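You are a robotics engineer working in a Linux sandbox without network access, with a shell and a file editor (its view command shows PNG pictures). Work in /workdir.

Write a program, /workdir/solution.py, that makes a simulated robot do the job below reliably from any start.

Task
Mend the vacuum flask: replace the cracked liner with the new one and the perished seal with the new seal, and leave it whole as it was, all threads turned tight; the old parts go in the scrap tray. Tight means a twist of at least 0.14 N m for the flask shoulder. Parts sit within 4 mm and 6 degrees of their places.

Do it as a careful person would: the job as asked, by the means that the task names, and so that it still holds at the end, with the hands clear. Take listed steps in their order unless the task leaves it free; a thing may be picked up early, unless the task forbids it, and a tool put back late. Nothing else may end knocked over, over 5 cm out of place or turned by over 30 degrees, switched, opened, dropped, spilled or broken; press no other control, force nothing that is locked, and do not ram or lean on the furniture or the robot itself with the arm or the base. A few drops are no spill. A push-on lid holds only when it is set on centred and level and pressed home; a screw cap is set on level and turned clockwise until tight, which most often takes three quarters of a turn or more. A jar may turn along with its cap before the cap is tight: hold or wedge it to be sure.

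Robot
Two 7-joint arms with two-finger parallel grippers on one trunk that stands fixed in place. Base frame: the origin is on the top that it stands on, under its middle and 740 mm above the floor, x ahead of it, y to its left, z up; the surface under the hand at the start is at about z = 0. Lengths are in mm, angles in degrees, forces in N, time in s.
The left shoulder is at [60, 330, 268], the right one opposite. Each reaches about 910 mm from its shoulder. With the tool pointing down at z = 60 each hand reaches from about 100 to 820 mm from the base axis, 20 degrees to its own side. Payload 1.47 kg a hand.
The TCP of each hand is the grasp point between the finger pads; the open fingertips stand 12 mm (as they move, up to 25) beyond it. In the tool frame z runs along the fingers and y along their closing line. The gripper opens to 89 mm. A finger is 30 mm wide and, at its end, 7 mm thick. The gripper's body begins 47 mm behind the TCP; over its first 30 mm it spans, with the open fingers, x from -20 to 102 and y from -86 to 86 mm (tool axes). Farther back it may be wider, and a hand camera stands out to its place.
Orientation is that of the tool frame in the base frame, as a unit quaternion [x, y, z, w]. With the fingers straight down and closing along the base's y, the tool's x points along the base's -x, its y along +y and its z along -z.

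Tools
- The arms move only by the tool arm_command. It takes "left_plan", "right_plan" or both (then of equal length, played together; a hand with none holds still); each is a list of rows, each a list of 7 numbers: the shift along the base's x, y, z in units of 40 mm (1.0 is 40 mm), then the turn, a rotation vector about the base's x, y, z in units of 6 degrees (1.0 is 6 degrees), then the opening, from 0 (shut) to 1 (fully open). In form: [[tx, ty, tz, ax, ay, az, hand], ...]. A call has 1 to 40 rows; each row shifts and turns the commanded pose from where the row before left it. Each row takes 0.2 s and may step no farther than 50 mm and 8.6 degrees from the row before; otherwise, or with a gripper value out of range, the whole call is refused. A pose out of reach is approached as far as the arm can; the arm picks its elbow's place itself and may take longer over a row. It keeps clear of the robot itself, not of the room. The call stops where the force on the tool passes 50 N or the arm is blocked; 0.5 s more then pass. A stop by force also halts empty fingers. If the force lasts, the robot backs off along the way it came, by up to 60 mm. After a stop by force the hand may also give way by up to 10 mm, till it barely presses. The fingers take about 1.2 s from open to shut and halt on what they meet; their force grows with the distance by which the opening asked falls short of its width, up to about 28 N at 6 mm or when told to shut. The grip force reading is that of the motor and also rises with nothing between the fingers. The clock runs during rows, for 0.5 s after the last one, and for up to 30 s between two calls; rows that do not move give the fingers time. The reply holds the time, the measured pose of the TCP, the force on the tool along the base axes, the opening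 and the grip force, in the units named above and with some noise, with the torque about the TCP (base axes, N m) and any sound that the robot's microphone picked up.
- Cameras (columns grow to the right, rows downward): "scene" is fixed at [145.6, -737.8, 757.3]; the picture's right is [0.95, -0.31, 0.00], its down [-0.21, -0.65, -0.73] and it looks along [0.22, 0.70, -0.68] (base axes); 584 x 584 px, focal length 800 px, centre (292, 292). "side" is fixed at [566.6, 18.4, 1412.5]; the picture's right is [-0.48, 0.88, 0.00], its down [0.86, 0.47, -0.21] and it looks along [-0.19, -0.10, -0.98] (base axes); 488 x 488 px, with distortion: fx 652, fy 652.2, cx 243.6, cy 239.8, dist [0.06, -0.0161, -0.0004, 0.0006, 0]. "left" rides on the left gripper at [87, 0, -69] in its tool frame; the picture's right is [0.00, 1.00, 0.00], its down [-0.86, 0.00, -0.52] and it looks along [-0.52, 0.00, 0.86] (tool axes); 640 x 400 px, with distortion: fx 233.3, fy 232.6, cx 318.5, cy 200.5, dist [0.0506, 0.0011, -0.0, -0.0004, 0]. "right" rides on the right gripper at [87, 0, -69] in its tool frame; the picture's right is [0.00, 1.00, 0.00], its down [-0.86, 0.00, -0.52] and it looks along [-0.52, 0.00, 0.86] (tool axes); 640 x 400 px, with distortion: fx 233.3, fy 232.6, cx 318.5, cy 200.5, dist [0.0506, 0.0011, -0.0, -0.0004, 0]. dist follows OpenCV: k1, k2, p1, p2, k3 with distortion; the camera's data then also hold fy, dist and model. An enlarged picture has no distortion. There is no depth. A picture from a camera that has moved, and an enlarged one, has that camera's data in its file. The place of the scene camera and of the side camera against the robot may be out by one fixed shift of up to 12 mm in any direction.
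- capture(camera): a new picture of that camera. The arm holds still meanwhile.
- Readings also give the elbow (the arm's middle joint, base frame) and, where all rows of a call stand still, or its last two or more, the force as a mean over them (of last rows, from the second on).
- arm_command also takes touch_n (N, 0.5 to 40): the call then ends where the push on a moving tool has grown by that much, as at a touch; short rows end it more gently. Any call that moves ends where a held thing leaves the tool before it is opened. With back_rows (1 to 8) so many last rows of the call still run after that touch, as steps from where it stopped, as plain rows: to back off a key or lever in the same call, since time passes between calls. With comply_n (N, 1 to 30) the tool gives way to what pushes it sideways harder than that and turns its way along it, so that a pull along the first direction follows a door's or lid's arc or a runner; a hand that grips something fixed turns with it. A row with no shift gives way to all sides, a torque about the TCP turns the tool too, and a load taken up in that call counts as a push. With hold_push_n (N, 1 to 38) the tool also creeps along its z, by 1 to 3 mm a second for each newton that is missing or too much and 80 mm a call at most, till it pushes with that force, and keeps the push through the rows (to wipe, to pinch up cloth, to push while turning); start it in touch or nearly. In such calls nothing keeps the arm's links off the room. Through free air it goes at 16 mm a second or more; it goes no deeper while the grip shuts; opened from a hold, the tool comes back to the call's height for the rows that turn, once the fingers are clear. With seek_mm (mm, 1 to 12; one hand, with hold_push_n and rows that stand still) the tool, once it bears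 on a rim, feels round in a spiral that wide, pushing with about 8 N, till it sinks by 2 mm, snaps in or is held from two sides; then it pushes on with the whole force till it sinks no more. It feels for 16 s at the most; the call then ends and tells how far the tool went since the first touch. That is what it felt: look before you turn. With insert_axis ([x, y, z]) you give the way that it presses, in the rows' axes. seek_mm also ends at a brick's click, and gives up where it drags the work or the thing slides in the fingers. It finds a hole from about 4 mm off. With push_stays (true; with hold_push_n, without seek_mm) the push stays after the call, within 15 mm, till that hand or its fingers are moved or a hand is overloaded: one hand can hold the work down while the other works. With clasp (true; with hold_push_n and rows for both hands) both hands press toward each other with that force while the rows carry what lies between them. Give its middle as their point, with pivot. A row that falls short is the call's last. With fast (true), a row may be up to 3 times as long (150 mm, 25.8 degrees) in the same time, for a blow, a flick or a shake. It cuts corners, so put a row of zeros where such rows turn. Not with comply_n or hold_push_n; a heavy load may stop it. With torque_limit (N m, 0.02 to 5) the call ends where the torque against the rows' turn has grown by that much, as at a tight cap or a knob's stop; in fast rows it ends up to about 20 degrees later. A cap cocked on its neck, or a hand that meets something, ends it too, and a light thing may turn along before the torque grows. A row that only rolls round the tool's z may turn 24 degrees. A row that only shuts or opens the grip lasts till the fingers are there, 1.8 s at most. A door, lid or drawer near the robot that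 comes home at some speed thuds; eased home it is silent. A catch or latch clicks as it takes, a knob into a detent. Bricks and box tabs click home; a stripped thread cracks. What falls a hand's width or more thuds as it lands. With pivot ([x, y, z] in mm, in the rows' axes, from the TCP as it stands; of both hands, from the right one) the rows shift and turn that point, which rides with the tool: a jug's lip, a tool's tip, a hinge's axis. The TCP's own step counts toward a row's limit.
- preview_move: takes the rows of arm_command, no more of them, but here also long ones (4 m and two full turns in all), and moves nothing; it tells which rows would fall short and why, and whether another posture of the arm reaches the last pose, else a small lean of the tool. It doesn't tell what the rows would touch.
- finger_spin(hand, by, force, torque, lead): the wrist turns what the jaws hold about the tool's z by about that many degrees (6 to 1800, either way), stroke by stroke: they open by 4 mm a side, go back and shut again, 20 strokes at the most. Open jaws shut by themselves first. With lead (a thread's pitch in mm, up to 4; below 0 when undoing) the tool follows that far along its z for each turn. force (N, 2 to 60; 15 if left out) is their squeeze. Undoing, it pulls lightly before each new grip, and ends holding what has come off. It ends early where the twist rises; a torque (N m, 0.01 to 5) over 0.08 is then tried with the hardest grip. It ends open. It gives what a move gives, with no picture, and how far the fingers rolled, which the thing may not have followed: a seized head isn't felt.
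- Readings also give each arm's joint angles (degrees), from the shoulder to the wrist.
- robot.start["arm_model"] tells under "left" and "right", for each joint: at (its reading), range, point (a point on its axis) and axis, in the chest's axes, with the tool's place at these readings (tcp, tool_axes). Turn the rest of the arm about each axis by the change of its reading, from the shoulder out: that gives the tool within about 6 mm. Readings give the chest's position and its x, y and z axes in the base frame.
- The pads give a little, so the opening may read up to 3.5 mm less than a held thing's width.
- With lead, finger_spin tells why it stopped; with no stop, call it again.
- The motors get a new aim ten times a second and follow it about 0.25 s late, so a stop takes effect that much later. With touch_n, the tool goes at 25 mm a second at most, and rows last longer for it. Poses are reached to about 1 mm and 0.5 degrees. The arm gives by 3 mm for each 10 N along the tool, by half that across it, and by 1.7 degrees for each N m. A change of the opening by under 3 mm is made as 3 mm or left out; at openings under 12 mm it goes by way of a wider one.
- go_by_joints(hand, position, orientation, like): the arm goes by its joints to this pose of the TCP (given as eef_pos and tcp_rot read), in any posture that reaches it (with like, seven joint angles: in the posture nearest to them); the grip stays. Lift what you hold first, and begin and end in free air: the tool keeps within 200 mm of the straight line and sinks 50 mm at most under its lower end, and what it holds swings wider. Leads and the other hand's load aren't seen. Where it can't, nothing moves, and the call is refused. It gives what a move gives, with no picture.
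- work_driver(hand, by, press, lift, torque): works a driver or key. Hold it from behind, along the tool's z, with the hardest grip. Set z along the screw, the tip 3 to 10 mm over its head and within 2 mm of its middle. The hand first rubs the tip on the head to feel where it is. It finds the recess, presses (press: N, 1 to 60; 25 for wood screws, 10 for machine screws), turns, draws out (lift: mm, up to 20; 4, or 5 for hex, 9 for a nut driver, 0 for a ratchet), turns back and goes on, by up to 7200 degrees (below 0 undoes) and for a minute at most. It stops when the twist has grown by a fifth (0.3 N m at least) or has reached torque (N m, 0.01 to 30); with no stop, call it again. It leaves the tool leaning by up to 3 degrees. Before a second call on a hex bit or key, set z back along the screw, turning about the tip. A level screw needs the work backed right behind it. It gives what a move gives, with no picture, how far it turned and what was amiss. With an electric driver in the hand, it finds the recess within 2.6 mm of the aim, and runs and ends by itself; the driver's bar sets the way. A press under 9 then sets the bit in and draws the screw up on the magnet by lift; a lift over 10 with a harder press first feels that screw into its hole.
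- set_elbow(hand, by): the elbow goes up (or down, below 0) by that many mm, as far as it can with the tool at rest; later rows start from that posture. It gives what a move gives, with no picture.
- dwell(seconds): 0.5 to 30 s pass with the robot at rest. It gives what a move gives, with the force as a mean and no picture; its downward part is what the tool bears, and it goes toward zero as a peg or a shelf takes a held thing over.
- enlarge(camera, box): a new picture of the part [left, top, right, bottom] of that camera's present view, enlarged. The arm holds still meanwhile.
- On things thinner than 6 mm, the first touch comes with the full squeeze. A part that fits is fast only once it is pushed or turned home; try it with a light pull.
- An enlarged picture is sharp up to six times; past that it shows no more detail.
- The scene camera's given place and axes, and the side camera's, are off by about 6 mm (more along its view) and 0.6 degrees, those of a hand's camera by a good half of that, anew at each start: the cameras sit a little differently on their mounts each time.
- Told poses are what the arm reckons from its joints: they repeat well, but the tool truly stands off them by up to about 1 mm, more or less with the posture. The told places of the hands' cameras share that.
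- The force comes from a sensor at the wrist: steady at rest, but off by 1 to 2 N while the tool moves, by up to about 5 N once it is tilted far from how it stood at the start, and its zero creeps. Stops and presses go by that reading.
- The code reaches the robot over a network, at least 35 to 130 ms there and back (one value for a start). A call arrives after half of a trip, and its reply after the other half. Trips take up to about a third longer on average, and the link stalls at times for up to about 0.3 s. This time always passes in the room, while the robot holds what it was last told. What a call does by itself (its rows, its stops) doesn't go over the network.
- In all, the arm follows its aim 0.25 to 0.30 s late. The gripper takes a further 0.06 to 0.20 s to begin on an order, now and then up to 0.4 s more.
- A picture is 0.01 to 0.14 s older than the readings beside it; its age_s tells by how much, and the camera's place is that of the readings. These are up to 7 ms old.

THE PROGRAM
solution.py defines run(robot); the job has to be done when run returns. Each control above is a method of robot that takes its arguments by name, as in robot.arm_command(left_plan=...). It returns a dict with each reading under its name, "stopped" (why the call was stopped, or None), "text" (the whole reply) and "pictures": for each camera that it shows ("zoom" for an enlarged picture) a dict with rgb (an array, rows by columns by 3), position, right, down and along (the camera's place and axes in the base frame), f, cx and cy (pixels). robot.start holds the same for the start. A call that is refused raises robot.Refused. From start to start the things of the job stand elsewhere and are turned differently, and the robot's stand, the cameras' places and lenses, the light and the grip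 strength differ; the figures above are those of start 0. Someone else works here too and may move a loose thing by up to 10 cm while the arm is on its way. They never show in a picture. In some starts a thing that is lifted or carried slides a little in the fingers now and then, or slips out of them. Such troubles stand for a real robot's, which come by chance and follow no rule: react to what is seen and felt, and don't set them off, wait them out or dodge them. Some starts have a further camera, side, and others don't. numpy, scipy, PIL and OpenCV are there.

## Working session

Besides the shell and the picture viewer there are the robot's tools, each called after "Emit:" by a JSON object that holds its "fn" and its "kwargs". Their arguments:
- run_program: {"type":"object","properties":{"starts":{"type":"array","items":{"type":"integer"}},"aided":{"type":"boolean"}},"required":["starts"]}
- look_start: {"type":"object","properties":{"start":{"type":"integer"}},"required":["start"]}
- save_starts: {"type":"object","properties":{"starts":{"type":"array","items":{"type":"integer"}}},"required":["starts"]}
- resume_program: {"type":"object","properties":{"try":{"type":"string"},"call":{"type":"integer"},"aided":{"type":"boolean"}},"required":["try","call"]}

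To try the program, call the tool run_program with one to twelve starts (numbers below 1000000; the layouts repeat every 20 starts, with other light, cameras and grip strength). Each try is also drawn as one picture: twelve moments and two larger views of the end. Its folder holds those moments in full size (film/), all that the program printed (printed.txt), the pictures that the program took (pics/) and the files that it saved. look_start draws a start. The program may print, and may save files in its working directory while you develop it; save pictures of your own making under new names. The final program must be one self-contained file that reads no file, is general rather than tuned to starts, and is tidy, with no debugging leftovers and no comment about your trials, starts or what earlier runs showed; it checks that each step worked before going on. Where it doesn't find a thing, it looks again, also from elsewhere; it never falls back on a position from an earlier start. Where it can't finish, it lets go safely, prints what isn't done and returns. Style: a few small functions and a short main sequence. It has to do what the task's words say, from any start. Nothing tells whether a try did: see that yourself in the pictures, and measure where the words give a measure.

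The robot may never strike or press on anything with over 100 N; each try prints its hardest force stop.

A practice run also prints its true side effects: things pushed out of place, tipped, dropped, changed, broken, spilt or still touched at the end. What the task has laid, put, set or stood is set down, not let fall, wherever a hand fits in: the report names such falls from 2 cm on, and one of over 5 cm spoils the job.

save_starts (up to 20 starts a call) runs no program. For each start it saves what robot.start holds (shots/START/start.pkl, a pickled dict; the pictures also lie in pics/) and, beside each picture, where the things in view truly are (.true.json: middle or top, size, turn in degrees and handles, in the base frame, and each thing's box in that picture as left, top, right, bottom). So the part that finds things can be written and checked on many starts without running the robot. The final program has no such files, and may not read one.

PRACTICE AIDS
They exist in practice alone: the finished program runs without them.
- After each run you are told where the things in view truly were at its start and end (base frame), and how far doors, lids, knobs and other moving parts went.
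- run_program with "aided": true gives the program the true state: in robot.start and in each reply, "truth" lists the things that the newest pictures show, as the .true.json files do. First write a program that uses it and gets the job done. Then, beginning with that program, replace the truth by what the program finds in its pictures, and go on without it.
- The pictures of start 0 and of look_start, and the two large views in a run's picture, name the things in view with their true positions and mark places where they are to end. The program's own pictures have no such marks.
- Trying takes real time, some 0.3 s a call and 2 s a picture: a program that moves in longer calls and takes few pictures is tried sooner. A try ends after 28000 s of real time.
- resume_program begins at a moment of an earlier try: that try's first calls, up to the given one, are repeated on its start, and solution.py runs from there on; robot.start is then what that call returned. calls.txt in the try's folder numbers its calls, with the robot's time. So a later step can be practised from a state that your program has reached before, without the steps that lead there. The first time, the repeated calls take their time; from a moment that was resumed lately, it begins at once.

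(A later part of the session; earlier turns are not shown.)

```bash
cd /workdir; ls runs | tail -15; ls runs/084_start154; cat runs/084_start154/printed.txt; wc -l solution.py; cmp solution.py dev/final_v3.py && echo same
```

```text
083_start145
083_start146
083_start147
084_start148
084_start149
084_start150
084_start151
084_start152
084_start153
084_start154
084_start155
084_start156
084_start157
084_start158
084_start159
calls.txt
film
film.png
pics
printed.txt
solution.py
Setback: the right hand was held up on its way (stopped in row 6 (right hand): the held thing left the tool; the commanded pose is now the measured one).
Setback: the fingers met something at the flask shoulder.
Setback: the fingers met something at the flask shoulder.
Setback: the fingers met something at the flask shoulder.
Setback: the fingers met something at the flask shoulder.
Setback: the fingers met something at the flask shoulder.
Setback: the fingers met something at the flask shoulder.
Setback: the fingers met something at the flask shoulder.
Not done: unscrew the shoulder, scrap the seal, scrap the liner, fit the liner, fit the seal, screw the shoulder on, put the cover on. Reason: the fingers met something at the flask shoulder.
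1115 solution.py
same
```

```bash
cd /workdir; cat dev/p0_head.py dev/p1_arm.py
```

```text
"""Mend the vacuum flask: new liner, new seal, old parts into the scrap tray.

Every part is round and stands upright. Wide pictures from a hand's camera find it, and two looks
straight down on it measure its axis. Lengths are in mm, angles in degrees, forces in N, twists in N m.
"""
from collections import namedtuple
from contextlib import suppress
from dataclasses import dataclass, replace

import cv2
import numpy as np
from scipy import ndimage
from scipy.optimize import brute, least_squares
from scipy.signal import fftconvolve
from scipy.spatial.transform import Rotation

OPEN = 88.8             # the gripper's full opening
TIP = 24.5              # how far nearly shut fingers reach beyond the TCP
MAX_ROLL = 130.0        # how far the hand may turn from facing away from its shoulder
CLEAR_Z = 300.0         # empty fingers pass over everything on the table at this height
HOME_Z = 430.0          # the arms change their posture and take wide pictures at this height
HAND_OUTLINE = np.array([(102, 20), (102, -20), (70, 0), (0, 86), (0, -86), (25, 60), (25, -60),
                         (-25, 60), (-25, -60), (-55, 0)])
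FINGER_CORNERS = np.array([(12, 1), (12, -1), (-12, 1), (-12, -1)])
TRAY = (115.0, 75.0)    # half its length and half its width
LIP = 195.0             # height of the lip of a liner that stands in the flask
PITCH = 3.0             # of the shoulder's thread
THREAD = 730.0          # the turn from where it takes to where it is tight
TIGHT = 0.24            # the twist to which the shoulder is screwed
COCKED = 0.7            # a seal whose hole is seen so far off its middle is tilted by about 9 degrees
STEEP = 1.7             # and at this, it has slipped off the lip on one side
SPRING = 0.35           # how far ahead a squeezed seal ends up as it springs round
TRIES = 8               # for each step
WOOD = np.array([152.0, 114.5, 78.0])   # the table's colour in a balanced picture
CELL = 5.0
GRID = np.stack(np.meshgrid(np.arange(-100, 800, CELL), np.arange(-750, 650, CELL)), axis=-1)

Sighting = namedtuple("Sighting", "xy sway cant upturned")
Stance = namedtuple("Stance", "gap xy roll")


class Setback(Exception):
    """Something did not go as it should; the step has to begin again."""


def wrap(angle):
    return (angle + 180.0) % 360.0 - 180.0


def unit(angle):
    angle = np.radians(angle)
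    return np.stack([np.cos(angle), np.sin(angle)], axis=-1)


def angle_of(vector):
    return np.degrees(np.arctan2(vector[..., 1], vector[..., 0]))


def frame(heading):
    """The directions ahead and to the left, as rows."""
    return unit([heading, heading + 90.0])


def distance(a, b):
    return np.linalg.norm(np.subtract(a, b), axis=-1)


def fingers_down(heading, lean=0.0):
    """Tool orientation with the fingers down; the camera sticks out, and the wrist leans, toward heading."""
    return Rotation.from_euler("xyz", [180.0, lean, heading], degrees=True)


@dataclass(eq=False)
class Part:
    """A round, upright part: its shape, its look from above, how it is gripped and where it stands now."""
    name: str
    height: float
    radius: float
    rings: tuple            # radii of the round edges of its top
    tint: tuple             # a colour, and the radii between which it shows
    seat: float             # height of its underside in the flask
    width: float = 0.0      # where the fingers take it
    squeezed: float = 0.0   # that width in a shut grip
    hang: float = 0.0       # of its underside below the TCP
    soft: bool = False      # a rubber ring
    xy: np.ndarray = None
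    foot: float = 0.0       # height of its underside now
    cant: tuple = (0, 0)    # how far a ring's hole is seen off its middle, toward its low side
    upturned: bool = False

    @property
    def top(self):
        return self.foot + self.height

    @property
    def seated(self):
        return self.foot == self.seat

    @property
    def cocked(self):
        return np.hypot(*self.cant) > COCKED

    @property
    def steep(self):
        return np.hypot(*self.cant) > STEEP
class Arm:
    """One arm with its fingers down. Roll is the hand's heading against its line from the shoulder."""

    def __init__(self, robot, side):
        self.robot, self.side = robot, side
        self.base = np.array(robot.start["arm_model"][side]["point"][0][:2])
        self.home = self.base + [280.0, -130.0 * np.sign(self.base[1])]
        self.opening, self.lean = OPEN, 0.0
        self.read(robot.start)
        self.resync()
        self.camera = Camera(robot, side, self.pos, self.rot)

    def read(self, reply):
        def get(name):
            return reply[f"{self.side}_{name}"]
        self.pos = np.array(get("eef_pos"), float)
        self.rot = Rotation.from_quat(get("tcp_rot"))
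        self.push = reply.get(f"{self.side}_mean force", get("force"))[2]
        self.twist = get("moment")[2]
        self.width, self.squeeze, self.joints = get("width"), get("grip_force"), get("joint angles")

    def bearing(self, xy):
        return angle_of(xy[..., :2] - self.base)

    @property
    def heading(self):
        return self.bearing(self.aim) + self.roll

    def resync(self):
        """Takes the measured pose for the commanded one, as the robot does after a stop."""
        heading = angle_of(self.rot.apply([1, 0, 0]))
        self.aim, self.roll = self.pos.copy(), wrap(heading - self.bearing(self.pos))
        self.righting = (fingers_down(heading, self.lean) * self.rot.inv()).as_rotvec(degrees=True)

    def reach(self, xy, z):
        """How far within its reach the hand is there: not cramped, not stretched, not at the other arm."""
        nearest, farthest = (76.0 + np.sqrt(max(span**2 - (z - 21.0) ** 2, 75.0**2)) for span in (150.0, 630.0))
        out = distance(xy, self.base)
        return min(out - nearest, farthest - out, distance(xy, self.base * [1, -1]) - 200)

    def row(self, shift=(0, 0, 0), turn=(0, 0, 0)):
        return [*np.divide(shift, 40.0), *np.divide(turn, 6.0), min(self.opening / OPEN, 1.0)]

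    def play(self, rows, **options):
        """Runs the rows; returns why they were stopped, or None."""
        for first in range(0, len(rows), 40):
            reply = self.robot.arm_command(**{f"{self.side}_plan": rows[first:first + 40]}, **options)
            self.read(reply)
            if reply["stopped"]:
                return reply["stopped"]
        return None

    def grip(self, opening):
        """Opens or shuts the fingers and waits till they are at rest."""
        self.opening = opening
        for _ in range(4):
            before = self.width
            self.play([self.row()] * 3)
            if abs(self.width - before) < 1.0 or self.squeeze > 15 or abs(self.width - opening) < 1.0:
                return

    def go(self, xy=None, z=None, roll=None, step=40.0):
        """A straight move through free air; the heading stays unless a roll is given."""
        goal = np.r_[self.aim[:2] if xy is None else xy, self.aim[2] if z is None else z]
        swept = self.bearing(goal) - self.bearing(self.aim)
        roll = self.roll - swept if roll is None else roll
        shift, turn = goal - (self.aim + self.pos) / 2, roll + swept - self.roll
        count = int(max(np.linalg.norm(shift) / step, abs(turn) / (8.4 if shift.any() else 23.0))) + 1
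        tilts = int(np.ceil(np.linalg.norm(self.righting) / 6))
        rows = [self.row(turn=self.righting / tilts) for _ in range(tilts)]
        stopped = self.play(rows + [self.row(shift / count, (0, 0, turn / count))] * count + [self.row()])
        if not stopped and distance(self.pos, goal) > 2.0:
            stopped = self.play([self.row()] * 4)
        self.aim, self.roll, self.righting = goal, roll, np.zeros(3)
        if stopped or distance(self.pos, goal) > 5.0:
            self.resync()
            raise Setback(f"the {self.side} hand was held up on its way ({stopped})")

    def lean_by(self, lean):
        self.lean = lean
        self.resync()
        self.go()

    def centre(self, xy):
        """Makes small corrections till the joints' friction lets the hand come to rest right at xy."""
        for _ in range(10):
            off = xy - self.pos[:2]
            if np.linalg.norm(off) < 0.35:
                return
            self.play([self.row((*(0.7 * off), 0))] + [self.row()] * 2)
            self.aim[:2] += 0.7 * off

    def lower(self, z, touch=3.0, step=5.0):
        """Goes straight down to z; returns True if it touched something on the way."""
        count = int(abs(z - self.aim[2]) / step) + 1
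        rows = [self.row((0, 0, (z - self.aim[2]) / count))] * count
        stopped = self.play(rows + [self.row()], touch_n=touch)
        self.aim[2] = self.pos[2] if stopped else z
        return bool(stopped)

    def lift(self, by, step=10.0):
        """Goes straight up, also past a stop for a slipping load, and rests for a steady force reading."""
        z = self.aim[2] + by
        for _ in range(3):
            count = int(abs(z - self.aim[2]) / step) + 1
            if not self.play([self.row((0, 0, (z - self.aim[2]) / count))] * count + [self.row()] * 3):
                self.aim[2] = z
                return
            self.resync()

    def turn_pressing(self, by, push, step=20.0, **options):
        """Turns (counter-clockwise from above) while pressing down; returns why it stopped."""
        count = int(abs(by) / step) + 1
        rows = [self.row()] * (push // 3) + [self.row(turn=(0, 0, by / count))] * count
        stopped = self.play(rows, hold_push_n=push, **options)
        self.roll += by
        if stopped:
            self.resync()
        return stopped

    def feel_in(self):
        """Feels round, pressing lightly, till what the hand holds gets past an edge."""
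        self.play([self.row()] * 3, hold_push_n=8, seek_mm=3)
        self.resync()

    def ease(self):
        """Stops pressing down."""
        self.play([self.row()] * 8, hold_push_n=1)
        self.aim[2] = self.pos[2]

    def shoulder_turn(self, xy):
        """How far inward the arm points at xy, and the share of that for its first joint.
        The left arm stands by a wall, so its elbow is kept from swinging out."""
        return (self.bearing(xy),) * 2 if self.side == "right" else (-self.bearing(xy), min(-self.bearing(xy), 10.0))

    def swing(self, position, roll, lean, share=1.0):
        """Goes by the joints to a pose in free air, and by that share toward the posture with the elbow up."""
        inward, first = self.shoulder_turn(position)
        orientation = fingers_down(self.bearing(position) + roll, lean).as_quat()
        elbow_up = np.array([first, -20, inward - first, 110, 0, 90, roll * np.sign(self.base[1])])
        like = self.joints + share * (elbow_up - self.joints)
        self.read(self.robot.go_by_joints(
            hand=self.side, position=position.tolist(), orientation=orientation.tolist(), like=like.tolist()))
        self.aim, self.roll, self.righting = position.copy(), roll, np.zeros(3)

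    def square_up(self):
        """Straight moves let the elbow stray sideways, where it could meet something.
        It comes back in stages, as a big swing would make the hand dip."""
        strayed = abs(self.joints[0] - self.shoulder_turn(self.aim)[1])
        if strayed > (35 if self.side == "right" else 20):
            with suppress(self.robot.Refused):
                for stages in range(int(strayed / 20) + 1, 0, -1):
                    self.swing(self.aim, self.roll, self.lean, 1 / stages)

    def swing_home(self):
        self.swing(np.r_[self.home, HOME_Z], 0.0, 0.0)

    def park(self):
        """Stands the arm up over its own foot, out of the other arm's way."""
        self.swing(np.r_[self.base + [360.0, 0.0], 740.0], 0.0, -40.0)
```

```bash
cd /workdir; cat dev/p3_job.py
```

```text
def at(field, xy):
    """The values of a field over GRID at these points."""
    cell = np.clip(np.rint((xy - GRID[0, 0]) / CELL).astype(int), 0, np.array(field.shape[::-1]) - 1)
    return field[cell[..., 1], cell[..., 0]]


class Bench:
    """What stands where, and how the working arm finds, takes and puts down a part."""

    def __init__(self, robot, parts):
        self.right, self.left = Arm(robot, "right"), Arm(robot, "left")
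        self.arm, self.parts, self.held = self.right, parts, None
        self.tray, self.tray_angle = None, 0.0
        self.doubted = np.zeros(2)      # the last place that a part seemed to have left
        self.bumps = []                 # places and headings at which the hand met something on its way down
        self.clutter = np.zeros(GRID.shape[:2], bool)

    def standing(self):
        return [part for part in self.parts if part.xy is not None and part is not self.held]

    def stack(self, part):
        """The part and those that stand on or under it."""
        return [part] if part.xy is None else [other for other in self.standing() if distance(other.xy, part.xy) < 15]

    def move(self, part, xy):
        for other in self.stack(part):
            other.xy = xy

    def outside_tray(self, xy):
        """How far these points lie beyond the tray's rim; below 0 inside it."""
        return np.max(abs((xy - self.tray) @ frame(self.tray_angle).T) - TRAY, axis=-1)

    # Room for the hand

    def taken(self, z, margin=0.0, but=()):
        """The cells of GRID where the robot, a part or the tray stands higher than z."""
        discs = [((0, 0), 45), (self.arm.base, 75), (self.arm.base * [1, -1], 115)]
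        discs += [(part.xy, part.radius) for part in self.standing() if part.top > z and part not in but]
        taken = np.any([distance(GRID, xy) < radius + margin for xy, radius in discs], axis=0)
        outside = self.outside_tray(GRID)
        return taken | (outside < margin) & (z < 35) & ((outside > -8) | (z <= 0))

    def room(self, z, but=()):
        """For each cell of GRID, the distance to the nearest thing that stands higher than z; below 0 inside it."""
        taken = self.taken(z, but=but) | self.clutter & (z < 260)
        return (ndimage.distance_transform_edt(~taken) - ndimage.distance_transform_edt(taken)) * CELL

    def bumps_at(self, xy):
        return [heading for place, heading in self.bumps if distance(place, xy) < 15]

    def stances(self, xy, z, offset=(0, 0)):
        """For each heading in reach with the hand's point at offset over xy: the gap to the nearest thing,
        the place of the TCP and the roll."""
        arm, found = self.arm, {}
        slant = np.sin(np.radians(arm.lean))
        body, between = HAND_OUTLINE + [80 * slant, 0], [part for part in self.standing() if distance(part.xy, xy) < 15]
        levels = ((self.room(z + 40), body), (self.room(z + 40 - 100 * slant), body[:2]),
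                  (self.room(z - 15, but=between), FINGER_CORNERS * [1, arm.opening / 2 + 10] - [TIP * slant, 0]))
        for heading in range(0, 360, 10):
            tcp = xy - offset @ frame(heading)
            wrist = tcp + 245 * slant * unit(heading)
            in_reach = min(arm.reach(wrist, z), arm.reach(wrist, CLEAR_Z)) > 0
            if in_reach and abs(wrap(heading - arm.bearing(wrist))) <= MAX_ROLL - 10:
                gap = min(at(room, tcp + corners @ frame(heading)).min() for room, corners in levels)
                for bumped in self.bumps_at(xy):
                    gap = min(gap, 0) - 30 if abs(wrap(heading - bumped)) < 25 else gap
                found[heading] = Stance(gap, tcp, wrap(heading - arm.bearing(tcp)))
        if not found:
            raise Setback(f"the {arm.side} arm does not reach {np.round(xy)}")
        return found

    def stance(self, xy, z, offset=(0, 0), toward=None, line=None):
        """A stance with room for the hand. As far as it can, it heads toward one angle, or either way along a line."""
        def worth(heading, stance):
            turn = abs(stance.roll if toward is None else wrap(heading - toward))
            askew = 0 if line is None else abs(wrap(2 * (heading - line))) / 2
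            return np.interp(stance.gap, [-100, 10, 30, 50], [-3300, 0, 80, 100]) - 0.1 * turn - 3 * askew
        return max(self.stances(xy, z, offset).items(), key=lambda item: worth(*item))[1]

    def free_rolls(self, xy):
        """The ends of the widest range through which the hand can roll over xy."""
        rolls = np.arange(-MAX_ROLL, MAX_ROLL + 1, 5)
        gaps = at(self.room(CLEAR_Z), xy + 100 * unit(self.arm.bearing(xy) + rolls))
        runs, _ = ndimage.label(gaps > 40)
        return rolls[runs == np.argmax(np.bincount(runs)[1:]) + 1][[0, -1]]

    def parking_spot(self, near):
        """A bare spot in easy reach, not far from near, with room all round for the hand."""
        outward = GRID - self.arm.base
        far = distance(GRID, self.arm.base) + 1e-6
        wrist = at(self.room(170), GRID - 110 * outward / far[..., None])
        score = np.minimum(self.room(0), 115) + np.minimum(wrist, 60) - 0.1 * distance(GRID, near)
        score -= 0.3 * np.maximum(abs(far - 430), 100)
        score[(abs(far - 420) > 140) | (distance(GRID, self.arm.base * [1, -1]) < 300)] = -np.inf
        return peak(score, GRID)[0]

    def leaning_spot(self):
        """A place and a roll at which the hand has room to lie nearly flat, with its wrist to one side."""
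        arm, room, found = self.arm, self.room(0), []
        bearing, out = arm.bearing(GRID), distance(GRID, arm.base)
        awkward = 3 * np.maximum(abs(out - 450), 70) + 10 * np.maximum(abs(bearing), 65)
        for roll in (-90, -65, 65, 90):
            gaps = [at(room, GRID + ahead * unit(bearing + roll)) for ahead in (40, -30, -100, -170, -240)]
            found.append((*peak(np.minimum(np.min(gaps, axis=0), 130) - awkward, GRID), roll))
        xy, _, roll = max(found, key=lambda spot: spot[1])
        print('   LEANING', xy, _ + 860, roll)
        return xy, roll

    # Moving

    def use_arm_for(self, *places):
        """Makes an arm that reaches these places (the first above all) the working one; the right if both do."""
        arm = max((self.right, self.left), key=lambda arm: (
            arm.reach(places[0], 330) > 0, min(0, *(arm.reach(xy, 340) for xy in places))))
        self.travel(self.arm.home, HOME_Z, 0)
        if arm is not self.arm:
            self.arm.park()
            self.arm = arm
        arm.swing_home()
        if len(arm.camera.wood) < 1000:
            arm.camera.wide()

    def clear_height(self, xy):
        """The height at which fingers and load pass over all that stands between here and xy."""
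        if self.held is None:
            return CLEAR_Z
        way = np.linspace(self.arm.aim[:2], xy, 30)
        tops = [part.top for part in self.standing()
                if distance(way, part.xy).min() < part.radius + self.held.radius + 25]
        return max(CLEAR_Z, max(tops, default=0) + self.held.hang + 30)

    def travel(self, xy, z, roll):
        """Straight up, across and straight down."""
        arm, high = self.arm, self.clear_height(xy)
        if arm.aim[2] < high:
            arm.go(z=high, step=25)
        arm.go(xy, max(z, high), roll, step=20 if self.held else 40)
        arm.square_up()
        if z < high:
            arm.go(z=z, step=30)

    # Finding

    def look_round(self, xy):
        """Two wide pictures of a place, from high up on opposite sides."""
        arm, pictures = self.arm, []
        bearing, out = arm.bearing(xy), np.clip(distance(xy, arm.base), 280, 500)
        for roll in (90, -90) if arm.roll > 0 else (-90, 90):
            _, tcp, roll = self.stance(arm.base + out * unit(bearing), HOME_Z, (-60, 0), bearing + roll)
            self.travel(tcp, HOME_Z, roll)
            pictures.append(arm.camera.wide())
        return pictures

    def search(self, part, pictures, feet=None):
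        """Finds the part roughly, trying it on the table, in the flask and at the height where it last stood."""
        grid, found = patch([350, -50] if part.xy is None else part.xy, 480, 2.0), []
        for foot in feet or {0, part.seat, part.foot}:
            others = [other for other in self.standing() if other not in self.stack(part) and not other.seated]
            likely = np.all([distance(grid, other.xy) > 35 for other in others], axis=0)
            if part.xy is not None:
                likely = likely / (1 + (distance(grid, part.xy) / 200) ** 4)
            scores = [likeness(picture, replace(part, foot=foot), grid) for picture in pictures]
            score = np.sum(np.square(ndimage.maximum_filter(scores, (1, 5, 5))), axis=0)
            found.append((*peak(ndimage.uniform_filter(score, 3) * likely, grid), foot))
        xy, score, foot = max(found, key=lambda place: place[1])
        if score < 0.2:
            raise Setback(f"the {part.name} was not found")
        if foot == part.foot:
            self.move(part, xy)
        part.xy, part.foot = xy, foot

    def sight(self, part, toward):
        """Looks straight down on the place where the part should be."""
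        arm, camera = self.arm, self.arm.camera
        over = arm.base + max(distance(part.xy, arm.base), 190) * unit(arm.bearing(part.xy))
        z = max(self.clear_height(over), part.top + max(170, 7 * max(part.rings)) - camera.above)
        _, tcp, roll = self.stance(over, z, [camera.ahead, 0] - camera.error[:2], toward)
        self.travel(tcp, z, roll)
        return camera.sight(part)

    def locate(self, part):
        """Measures the part's axis till two looks from different headings agree; searches if it has gone."""
        arm, last = self.arm, None
        for look in range(7):
            sighting = self.sight(part, arm.heading + 180 if last else arm.bearing(part.xy) + 80 * np.sign(arm.roll + 1))
            if sighting is None:
                self.search(part, self.look_round(part.xy))
            elif last is None:
                self.move(part, arm.camera.place(sighting))
            else:
                arm.camera.learn(last, sighting)
                first, second = arm.camera.place(last), arm.camera.place(sighting)
                settled = distance(first, second) < 1 + look / 2 and distance(second, part.xy) < 4
                self.move(part, (first + second) / 2 if settled else second)
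                part.cant, part.upturned = (last.cant + sighting.cant) / 2, last.upturned and sighting.upturned
                if settled:
                    return
            last = sighting
        raise Setback(f"the {part.name} could not be measured")

    def locate_tray(self, pictures=None):
        self.tray, angle = find_tray(pictures or self.look_round(self.tray), None if pictures else self.tray)
        self.tray_angle += wrap(2 * (angle - self.tray_angle)) / 2

    def confirm(self, part):
        """Looks whether the part stands where it was put."""
        sighting = self.sight(part, self.arm.heading)
        if sighting is None or distance(self.arm.camera.place(sighting), part.xy) > 12:
            raise Setback(f"the {part.name} is not where it was put")

    def shows_elsewhere(self, part):
        """Whether a last wide picture shows the part in another place than where it was measured."""
        grid = patch(part.xy, 130, 1.0)
        score = likeness(self.arm.camera.wide(), part, grid, uncoloured=0.5)
        print('   THERE', part.name, round(score[distance(grid, part.xy) < 25].max() / score.max(), 2), round(score.max(), 2))
        return score.max() > max(0.25, score[distance(grid, part.xy) < 25].max() / 0.6)

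    # Handling

    def straddle(self, part, z, shift=0.0, line=None):
        """Brings the open fingers down to z on both sides of the located part, if it is still there."""
        arm = self.arm
        arm.opening = part.width + 22
        corner = unit(arm.lean) @ [14, -TIP] if arm.lean else 0     # leaning fingers grip with their lowest corner
        gap, xy, roll = self.stance(part.xy + shift, z, (corner, 0), line=line)
        print('   GAP', part.name, round(gap), arm.lean, round(at(self.room(part.hang - 15, but=[part]), part.xy)), round(distance(part.xy, self.arm.base)))
        self.travel(xy, max(part.top + 30, 80 if gap > 25 else 200), roll)
        if not part.seated and distance(part.xy, self.doubted) > 5 and self.shows_elsewhere(part):
            self.doubted = part.xy
            raise Setback(f"the {part.name} has been moved")
        if arm.lower(z):
            self.bumps.append((part.xy, arm.heading))
            raise Setback(f"the fingers met something at the {part.name}")
        if part.soft and not part.seated and arm.pos[2] < z - 0.7:  # the fingertips would shut into the table
            arm.lift(z - arm.pos[2])

    def gauge(self, part, z, line=None):
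        """Closes the fingers on the part to learn where its axis lies between them.
        A seal slides to the middle and stays there; a liner tilts to it and is seen to fall back."""
        arm, camera = self.arm, self.arm.camera
        self.straddle(part, z, line=line)
        arm.grip(part.width - 2)
        axis, clamped = arm.pos[:2], None if part.soft else camera.zoom(camera.finger_box)
        arm.grip(part.width + 22)
        if clamped:
            axis = axis - lip_shift(camera.zoom(camera.finger_box), clamped, part)
        across = unit(arm.heading + 90)
        print('   GAUGE', part.name, round(arm.heading), round((axis - part.xy) @ across, 2), np.round(axis - arm.pos[:2], 2).tolist())
        self.move(part, part.xy + across * ((axis - part.xy) @ across))

    def holds(self, part):
        return abs(self.arm.width - part.squeezed) < 6 and self.arm.squeeze > 8

    def check_hold(self):
        if not self.holds(self.held):
            raise Setback(f"the {self.held.name} is not in the hand")

    def grasp(self, part):
        self.arm.grip(0)
        self.held = part
        self.check_hold()
        self.arm.lift(15, step=5)
        self.check_hold()

    def pick(self, part, lean=0):
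        if lean:
            self.travel(self.arm.home, CLEAR_Z, 0)
            self.arm.lean_by(lean)
        self.straddle(part, part.foot + part.hang + (3 if lean else 0))
        self.grasp(part)

    def make_room(self, part):
        """Moves parked parts away from one to which the hand could not get down."""
        for other in self.standing():
            if other.width and other.foot == 0 and not other.soft and 15 < distance(other.xy, part.xy) < 140:
                self.bumps.clear()
                self.take(other)
                self.set_aside()

    def get_at(self, part):
        """Locates a part, and brings a low one out of a tight place; if need be, with the hand leaning away."""
        arm = self.arm
        if self.bumps_at(part.xy):
            self.make_room(part)
        self.locate(part)
        arm.opening = part.width + 22
        cramped = part.top < 80 and (distance(part.xy, arm.base) < 230 or self.stance(part.xy, part.hang).gap < 5)
< truncated lines 290-310 >
...to its place")
        self.check_hold()

    def let_go(self, foot):
        arm, part = self.arm, self.held
        part.xy, part.foot, self.held = arm.aim[:2].copy(), foot, None
        arm.grip(part.width + 16)
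        arm.go(z=max(part.top + 45, arm.aim[2]), step=20)

    def set_aside(self):
        self.set_down(self.parking_spot(self.parts[0].xy), 0, 0)
        self.let_go(0)

    def straighten(self):
        """Takes a leaning hand up clear of everything and points its fingers down again."""
        self.arm.go(z=max(self.arm.aim[2], CLEAR_Z), step=25)
        self.arm.lean_by(0)

    def free_hand(self):
        """Puts down what the hand still holds and takes it clear of everything."""
        arm = self.arm
        arm.play([arm.row()])
        if abs(arm.lean) > 30:
            self.straighten()
        if self.held and self.holds(self.held):
            self.set_aside()
        elif self.held and distance(arm.pos[:2], self.held.xy) > 25:
            self.held.xy, self.held.foot = arm.pos[:2].copy(), 0
        self.held = None
        arm.grip(min(max(arm.opening, arm.width + 16), OPEN))
        arm.go(z=max(arm.aim[2], CLEAR_Z), step=25)
        if arm.lean:
            arm.go(arm.home, roll=0)
            arm.lean_by(0)

    def press(self, part):
        """Presses on the part's top with the fingertips, and checks that it is as low as it should be."""
        arm = self.arm
        arm.go(z=max(arm.aim[2], part.top + 45), step=20)
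        arm.opening = 28
        self.travel(part.xy, part.top + 45, self.stance(part.xy, part.top + TIP).roll)
        arm.lower(part.top + TIP - 5, touch=6, step=2)
        over = arm.pos[2] - TIP - part.top
        print('   PRESS', part.name, round(over, 1), arm.push)
        arm.go(z=arm.aim[2] + 20)
        if abs(over) > 3.5:
            raise Setback(f"the {part.name} is not home")


class Job(Bench):
    """The steps of the mending. Each can begin again from wherever a setback has left its part."""

    def __init__(self, robot):
        self.body = Part("flask body", 135, 95, (42, 45), ("green", 42, 45), seat=0)
        self.cover = Part("flask cover", 72, 30, (30,), ("green", 0, 26), seat=171, width=59, squeezed=58, hang=47)
        self.shoulder = Part("flask shoulder", 113, 47, (19,), ("blue", 19, 23), seat=123, width=51, squeezed=51,
                             hang=75)
        self.old_liner = Part("cracked liner", 185, 39, (14, 17.5), ("grey", 0, 12), seat=10, width=36, squeezed=36, hang=179)
        self.old_seal = Part("perished seal", 12, 22, (14, 22), ("brown", 15, 21), seat=186, width=44, squeezed=21,
                             hang=25, soft=True)
        self.new_liner = replace(self.old_liner, name="new liner", foot=4)
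        self.new_seal = replace(self.old_seal, name="new seal", tint=("red", 15, 21))
        self.carton = Part("liner carton", 50, 60, (), (), seat=None)
        self.flask = [self.body, self.old_liner, self.old_seal, self.shoulder, self.cover]
        self.undone = 0.0           # how far the shoulder is unscrewed
        self.miss = np.zeros(2)     # how far beside the liner's axis the seal has come down so far
        super().__init__(robot, self.flask + [self.new_liner, self.new_seal, self.carton])

    def find_the_parts(self):
        self.left.park()
        self.right.swing_home()
        jitter = np.random.default_rng().uniform(-40, 40, 2) if self.tray is not None else 0
        self.tray = np.array([330.0, 70.0])
        for part in self.parts:
            part.xy = None
        pictures = self.look_round(np.add([350, -230], jitter)) + self.look_round(self.tray + jitter)
        self.locate_tray(pictures)
        for part, foot in ((self.cover, self.cover.seat), (self.new_liner, 4), (self.new_seal, 0)):
            self.search(part, pictures, [foot])
        for part in self.flask:
            part.xy, part.foot = self.cover.xy, part.seat
        self.carton.xy = self.new_liner.xy
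        self.clutter = ndimage.binary_opening(~bare_table(pictures) & ~self.taken(0, 20), np.ones((9, 9)))
        self.clutter[[0, -1]] = True    # nothing is known beyond the grid's sides

    def take_the_cover_off(self):
        self.use_arm_for(self.cover.xy)
        self.take(self.cover)
        self.set_aside()
        self.confirm(self.cover)

    def regrip(self, roll):
        """Takes the shoulder anew, at the height to which its thread has brought it."""
        arm, shoulder = self.arm, self.shoulder
        arm.grip(shoulder.width + 12)
        arm.lower(shoulder.seat + shoulder.hang + np.clip(self.undone, 0, THREAD) * PITCH / 360)
        arm.go(roll=roll)
        arm.grip(0)
        if not self.holds(shoulder):
            raise Setback("the flask shoulder is not in the hand")

    def turn_shoulder(self, by, push, **options):
        """Pressing down keeps the body from turning along. Returns why the turn was stopped."""
        begin = self.arm.roll
        stopped = self.arm.turn_pressing(by, push, **options)
        self.undone += self.arm.roll - begin
        return stopped

    def unscrew_the_shoulder(self):
        """The weight on a short lift tells when it is off."""
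        shoulder = self.shoulder
        if not shoulder.seated:
            return
        self.use_arm_for(shoulder.xy)
        self.locate(shoulder)
        self.straddle(shoulder, shoulder.foot + shoulder.hang + 3)
        arm, empty, (first, last) = self.arm, self.arm.push, self.free_rolls(shoulder.xy)
        while self.undone < 2 * THREAD:
            self.regrip(first)
            if self.undone < 36:
                self.turn_shoulder(36, 32, step=2)
            stopped = self.turn_shoulder(last - arm.roll if self.undone < THREAD else 30, 16, step=16, torque_limit=0.08)
            arm.ease()
            if stopped or self.undone > THREAD - 30:
                arm.lift(8, step=4)
                print('   UNSCREW', self.undone, stopped, arm.push - empty)
                if arm.push > empty - 2.4:
                    self.grasp(shoulder)
                    self.set_aside()
                    return self.confirm(shoulder)
                arm.lower(arm.aim[2] - 12, touch=4.5, step=3)
        self.undone = 0.0
        raise Setback("the flask shoulder does not come off")

    def slide_up(self, seal, pinch):
        """A light pinch slides a seal up onto the liner's lip; squeezed any lower, it clamps the liner.
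        Returns whether the seal has come off, without the liner."""
        arm, empty = self.arm, self.arm.push
        for opening in (pinch, pinch, pinch, pinch if seal.steep else 38, 0):
            if opening == 0 and seal.steep:
                arm.go(seal.xy - 1.6 * seal.cant, step=2)
            arm.grip(opening)
            arm.lift(8.4, step=3)
            print('   PULL', opening, arm.pos[2], arm.width, arm.squeeze, round(arm.push - empty, 1))
            if arm.push < empty - 1.3:
                arm.lower(LIP - 10)
                return False
        return self.holds(seal)

    def pull_off(self, seal):
        """Takes a seal off the liner; a cocked one by the two sides that are level with each other."""
        for pinch in (42.0, 41.6, 42.3, 41.2):
            self.locate(seal)
            if not seal.seated:
                return self.take(seal)
            self.straddle(seal, LIP - 6, line=angle_of(seal.cant) if seal.cocked else None)
            if self.slide_up(seal, pinch):
                return self.grasp(seal)
            self.arm.grip(64)
        raise Setback(f"the {seal.name} does not come off")

    def scrap(self, part, along):
        self.use_arm_for(part.xy, self.tray + along * unit(self.tray_angle))
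        self.locate_tray()
        if part.soft and part.seated:
            self.pull_off(part)
        else:
            self.take(part)
        self.set_down(self.tray + along * unit(self.tray_angle), 4, 35)
        self.let_go(4)
        self.confirm(part)
        self.locate_tray()
        if self.outside_tray(part.xy) > 0:
            raise Setback(f"the {part.name} is not in the tray")

    def scrap_the_seal(self):
        self.scrap(self.old_seal, 45)

    def scrap_the_liner(self):
        self.scrap(self.old_liner, -45)

    def fit_the_liner(self):
        liner = self.new_liner
        self.use_arm_for(liner.xy, self.body.xy)
        self.take(liner)
        self.locate(self.body)
        self.set_down(self.body.xy, liner.seat, self.body.top)
        self.let_go(liner.seat)
        self.confirm(liner)

    def turn_over(self, seal):
        """Turns an upturned seal past its edge by leaning the hand from one side far to the other.
        It is taken from the top of the cover, as the table would be in the way of the first lean."""
        arm, cover = self.arm, self.cover
        self.pick(seal)
        self.locate(cover)
        self.set_down(cover.xy, cover.top, cover.top)
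        arm.go(z=arm.aim[2] + 3)
        self.let_go(cover.top)
        self.locate(seal)
        self.pick(seal, 55)
        self.straighten()
        xy, roll = self.leaning_spot()
        self.travel(xy, 150, roll)
        arm.lean_by(-68)
        arm.lower(15, 1.5, step=3)
        self.let_go(0)
        self.free_hand()

    def take_squarely(self, seal):
        """Centres a seal between the fingers and takes it crosswise; returns how far ahead of the TCP it sits."""
        arm = self.arm
        self.get_at(seal)
        if seal.upturned:
            self.turn_over(seal)
            raise Setback("the new seal lay upside down")
        self.gauge(seal, seal.foot + seal.hang)
        self.straddle(seal, seal.foot + seal.hang, line=arm.heading + 90)
        arm.grip(0)
        ahead = (seal.xy - arm.pos[:2]) @ unit(arm.heading)
        self.grasp(seal)
        return ahead

    def lay_on(self, seal, liner):
        """Lets the squeezed seal spring round on the liner's lip, with the fingers down beside it as walls."""
        arm = self.arm
        self.locate(liner)
        for across in (90, 0):
            self.gauge(liner, LIP + 6, arm.bearing(liner.xy) + across)
        roll, forward = arm.roll, unit(arm.heading)
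        xy = liner.xy - self.miss - (self.take_squarely(seal) + SPRING) * forward
        self.set_down(xy, LIP, LIP, roll)
        arm.go(z=arm.aim[2] + 1)
        arm.centre(xy)
        print('   LAY', np.round(frame(arm.heading) @ (arm.pos[:2] - xy), 2).tolist(), np.round(xy - liner.xy, 2).tolist(), arm.pos[2])
        arm.grip(seal.width - 4)
        for _ in range(2):
            arm.lower(LIP + 4, touch=5, step=3)
        arm.grip(seal.width + 1)
        self.let_go(seal.seat)

    def level(self, seal):
        """Pushes a cocked seal from its low side till it drops over the liner's neck; returns whether it has."""
        for _ in range(4):
            self.locate(seal)
            print('   CANT', np.hypot(*seal.cant).round(2), angle_of(seal.cant).round())
            if not seal.seated or seal.steep or not seal.cocked:
                break
            low = angle_of(seal.cant)
            self.straddle(seal, LIP + 5, shift=-5 * unit(low), line=low + 90)
            self.arm.grip(seal.width)
            self.arm.grip(64)
        return seal.seated and not seal.cocked

    def fit_the_seal(self):
        seal = self.new_seal
        self.use_arm_for(seal.xy, self.body.xy)
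        if seal.seated and not self.level(seal):
            self.miss = self.miss + seal.cant / 6
            self.pull_off(seal)
            self.set_aside()
        if not seal.seated:
            self.lay_on(seal, self.new_liner)
            if not self.level(seal):
                raise Setback("the new seal does not sit level")
        self.press(seal)

    def tighten(self):
        """Turns on in small steps, pressing hard so that the body stays; returns whether the twist is reached."""
        arm = self.arm
        for step in range(20):
            arm.turn_pressing(-2, 28, step=1.5)
            arm.play([arm.row()] * 3)
            print('   TIGHT', arm.roll, arm.twist, arm.push)
            if arm.twist > TIGHT or step > 5 and arm.twist < 0.08:
                break
        return arm.twist > 0.17

    def screw_down(self, first, last):
        """Screws the held shoulder down, stroke by stroke, till it is tight."""
        arm, self.undone = self.arm, THREAD
        while self.undone > -THREAD:
            stopped = self.turn_shoulder(last - arm.roll, 16, step=12, torque_limit=0.08)
            print('   SCREW', self.undone, arm.pos, arm.twist, stopped)
            if arm.roll - last < 50:
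                arm.ease()
                self.regrip(first)
            if stopped and self.tighten():
                self.undone = 0.0
                return
        self.undone = 0.0
        raise Setback("the flask shoulder does not get tight")

    def screw_the_shoulder_on(self):
        shoulder, seal = self.shoulder, self.new_seal
        self.unscrew_the_shoulder()
        if seal.cocked or not seal.seated:
            self.fit_the_seal()
        self.use_arm_for(shoulder.xy, self.body.xy)
        self.take(shoulder)
        self.locate(seal)
        if seal.cocked or not seal.seated:
            raise Setback("the new seal has left its seat")
        last, first = self.free_rolls(self.body.xy)
        self.set_down(self.body.xy, shoulder.seat + 6, seal.top, first)
        shoulder.xy, shoulder.foot, self.held = self.body.xy, shoulder.seat, None
        self.screw_down(first, last)
        self.arm.ease()
        self.arm.grip(shoulder.width + 16)
        self.press(shoulder)

    def put_the_cover_on(self):
        cover = self.cover
        self.use_arm_for(cover.xy, self.shoulder.xy)
        self.take(cover)
        self.locate(self.shoulder)
        self.set_down(self.shoulder.xy, cover.seat, self.shoulder.top)
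        self.let_go(cover.seat)
        self.press(cover)
        self.confirm(cover)


def attempt(job, step, troubles):
    """Tries a step, each time from a free hand, till it works; returns the last setback if it never does."""
    setback = None
    for _ in range(TRIES):
        try:
            if setback:
                job.free_hand()
            return step()
        except troubles as trouble:
            setback = trouble
            print(f"Setback: {trouble}.")
    return setback


def run(robot):
    job, troubles = Job(robot), (Setback, robot.Refused)
    steps = [job.find_the_parts, job.take_the_cover_off, job.unscrew_the_shoulder, job.scrap_the_seal,
             job.scrap_the_liner, job.fit_the_liner, job.fit_the_seal, job.screw_the_shoulder_on, job.put_the_cover_on]
    for number, step in enumerate(steps):
        print('STEP', step.__name__)
        setback = attempt(job, step, troubles)
        if setback:
            left = ", ".join(step.__name__.replace("_", " ") for step in steps[number:])
            print(f"Not done: {left}. Reason: {setback}.")
            break
    attempt(job, job.free_hand, troubles)
```

View /workdir/runs/084_start154/film.png

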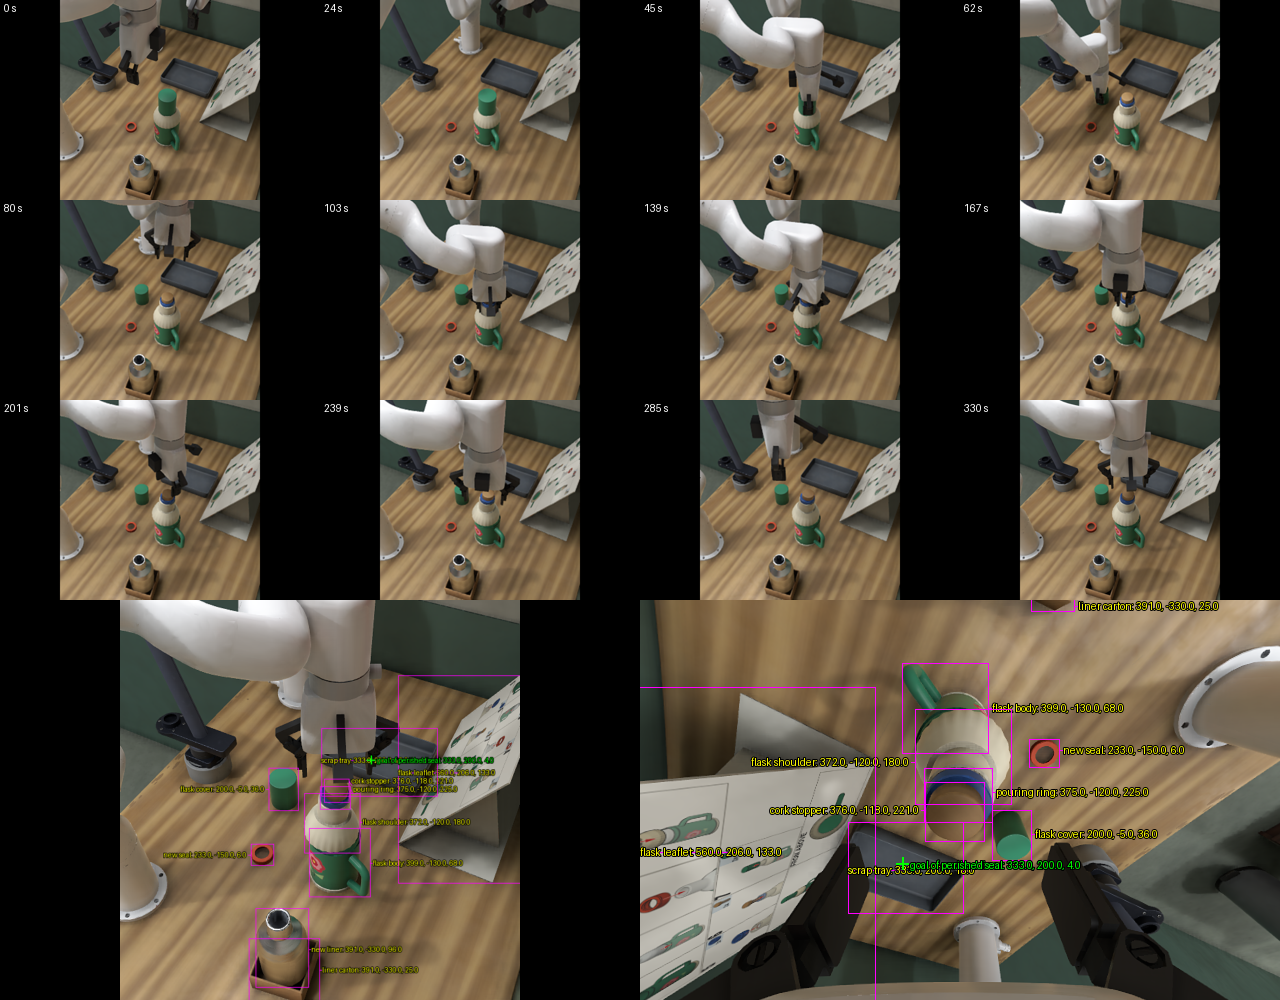

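```bash
cd /workdir; cat runs/084_start154/calls.txt | cut -c1-260 | sed -n 60,175p; ls runs/084_start154/pics runs/084_start154/film; sed -n 286,315p dev/p3_job.py
```

```text
60 151.0 s arm_command
61 152.2 s arm_command
62 154.3 s arm_command
63 156.0 s arm_command
64 156.9 s arm_command
65 158.5 s arm_command
66 159.8 s arm_command
67 163.0 s arm_command
68 164.2 s go_by_joints
69 167.3 s arm_command
70 167.4 s enlarge
71 172.7 s arm_command
72 172.8 s enlarge
73 176.2 s arm_command
74 177.4 s arm_command
75 181.1 s arm_command
76 181.9 s arm_command
77 183.6 s arm_command
78 185.2 s arm_command
79 186.9 s arm_command
80 187.8 s go_by_joints
81 190.9 s arm_command
82 191.0 s enlarge
83 196.4 s arm_command
84 196.5 s enlarge
85 200.7 s arm_command
86 201.9 s arm_command
87 205.7 s arm_command
88 206.6 s arm_command
89 208.2 s arm_command
90 209.9 s arm_command
91 211.8 s arm_command
92 212.7 s go_by_joints
93 215.8 s arm_command
94 215.9 s enlarge
95 221.3 s arm_command
96 221.4 s enlarge
97 224.2 s arm_command
98 225.4 s arm_command
99 229.1 s arm_command
100 230.0 s arm_command
101 231.7 s arm_command
102 233.3 s arm_command
103 235.0 s arm_command
104 235.9 s go_by_joints
105 239.0 s arm_command
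106 239.1 s enlarge
107 244.5 s arm_command
108 244.6 s enlarge
109 249.6 s arm_command
110 250.8 s arm_command
111 254.5 s arm_command
112 255.4 s arm_command
113 257.1 s arm_command
114 258.7 s arm_command
115 261.2 s arm_command
116 262.1 s go_by_joints
117 265.4 s arm_command
118 265.5 s enlarge
119 270.8 s arm_command
120 271.0 s enlarge
121 272.7 s arm_command
122 274.0 s arm_command
123 277.7 s arm_command
124 278.6 s arm_command
125 280.2 s arm_command
126 281.9 s arm_command
127 284.1 s arm_command
128 285.1 s go_by_joints
129 288.4 s arm_command
130 288.6 s enlarge
131 293.9 s arm_command
132 294.1 s enlarge
133 299.4 s arm_command
134 300.7 s arm_command
135 304.4 s arm_command
136 305.2 s arm_command
137 306.9 s arm_command
138 308.6 s arm_command
139 311.8 s arm_command
140 312.7 s go_by_joints
141 315.8 s arm_command
142 317.0 s go_by_joints
143 318.1 s go_by_joints
144 318.2 s enlarge
145 319.5 s arm_command
146 319.7 s enlarge
147 321.2 s arm_command
148 322.5 s arm_command
149 326.2 s arm_command
150 327.1 s arm_command
151 328.7 s arm_command
152 330.4 s arm_command
runs/084_start154/film:
00_0s.png
01_24s.png
02_45s.png
03_62s.png
04_80s.png
05_103s.png
06_139s.png
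07_167s.png
08_201s.png
09_239s.png
10_285s.png
11_330s.png

runs/084_start154/pics:
000_left.json
000_left.png
000_right.json
000_right.png
000_scene.json
000_scene.png
000_side.json
000_side.png
005_right.json
005_right.png
008_right.json
008_right.png
010_right.json
010_right.png
013_right.json
013_right.png
018_zoom.json
018_zoom.png
021_zoom.json
021_zoom.png
041_zoom.json
041_zoom.png
046_zoom.json
046_zoom.png
049_zoom.json
049_zoom.png
092_zoom.json
092_zoom.png
094_zoom.json
094_zoom.png
106_zoom.json
106_zoom.png
108_zoom.json
108_zoom.png
120_zoom.json
120_zoom.png
122_zoom.json
122_zoom.png
134_zoom.json
134_zoom.png
136_zoom.json
136_zoom.png
147_zoom.json
147_zoom.png
150_zoom.json
150_zoom.png
161_zoom.json
161_zoom.png
163_zoom.json
163_zoom.png
177_zoom.json
177_zoom.png
179_zoom.json
179_zoom.png
            self.make_room(part)
        self.locate(part)
        arm.opening = part.width + 22
        cramped = part.top < 80 and (distance(part.xy, arm.base) < 230 or self.stance(part.xy, part.hang).gap < 5)
        if cramped or part.top < 80 and at(self.room(part.hang - 15, but=[part]), part.xy) < 55:
            self.pick(part, 24 if cramped else 0)
            self.free_hand()
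            self.locate(part)

    def take(self, part):
        self.get_at(part)
        self.pick(part)

    def set_down(self, xy, foot, rim, roll=None):
        """Lowers the held part at xy, slowly from the height rim on, till it rests with its underside at foot."""
        arm, part = self.arm, self.held
        z = foot + part.hang
        self.travel(xy, rim + part.hang + 25, self.stance(xy, z, toward=arm.heading).roll if roll is None else roll)
        self.check_hold()
        touched = arm.lower(z + 8, 2.5)
        if touched and arm.pos[2] > z + 30 and not part.soft:
            arm.feel_in()
            touched = arm.lower(z + 8, 2.5)
        if not (touched or arm.lower(z - 8, 1.5 if part.soft else 2.5, step=2)) or arm.pos[2] > z + 30:
            raise Setback(f"the {part.name} did not go into its place")
        self.check_hold()

    def let_go(self, foot):
        arm, part = self.arm, self.held
        part.xy, part.foot, self.held = arm.aim[:2].copy(), foot, None
```

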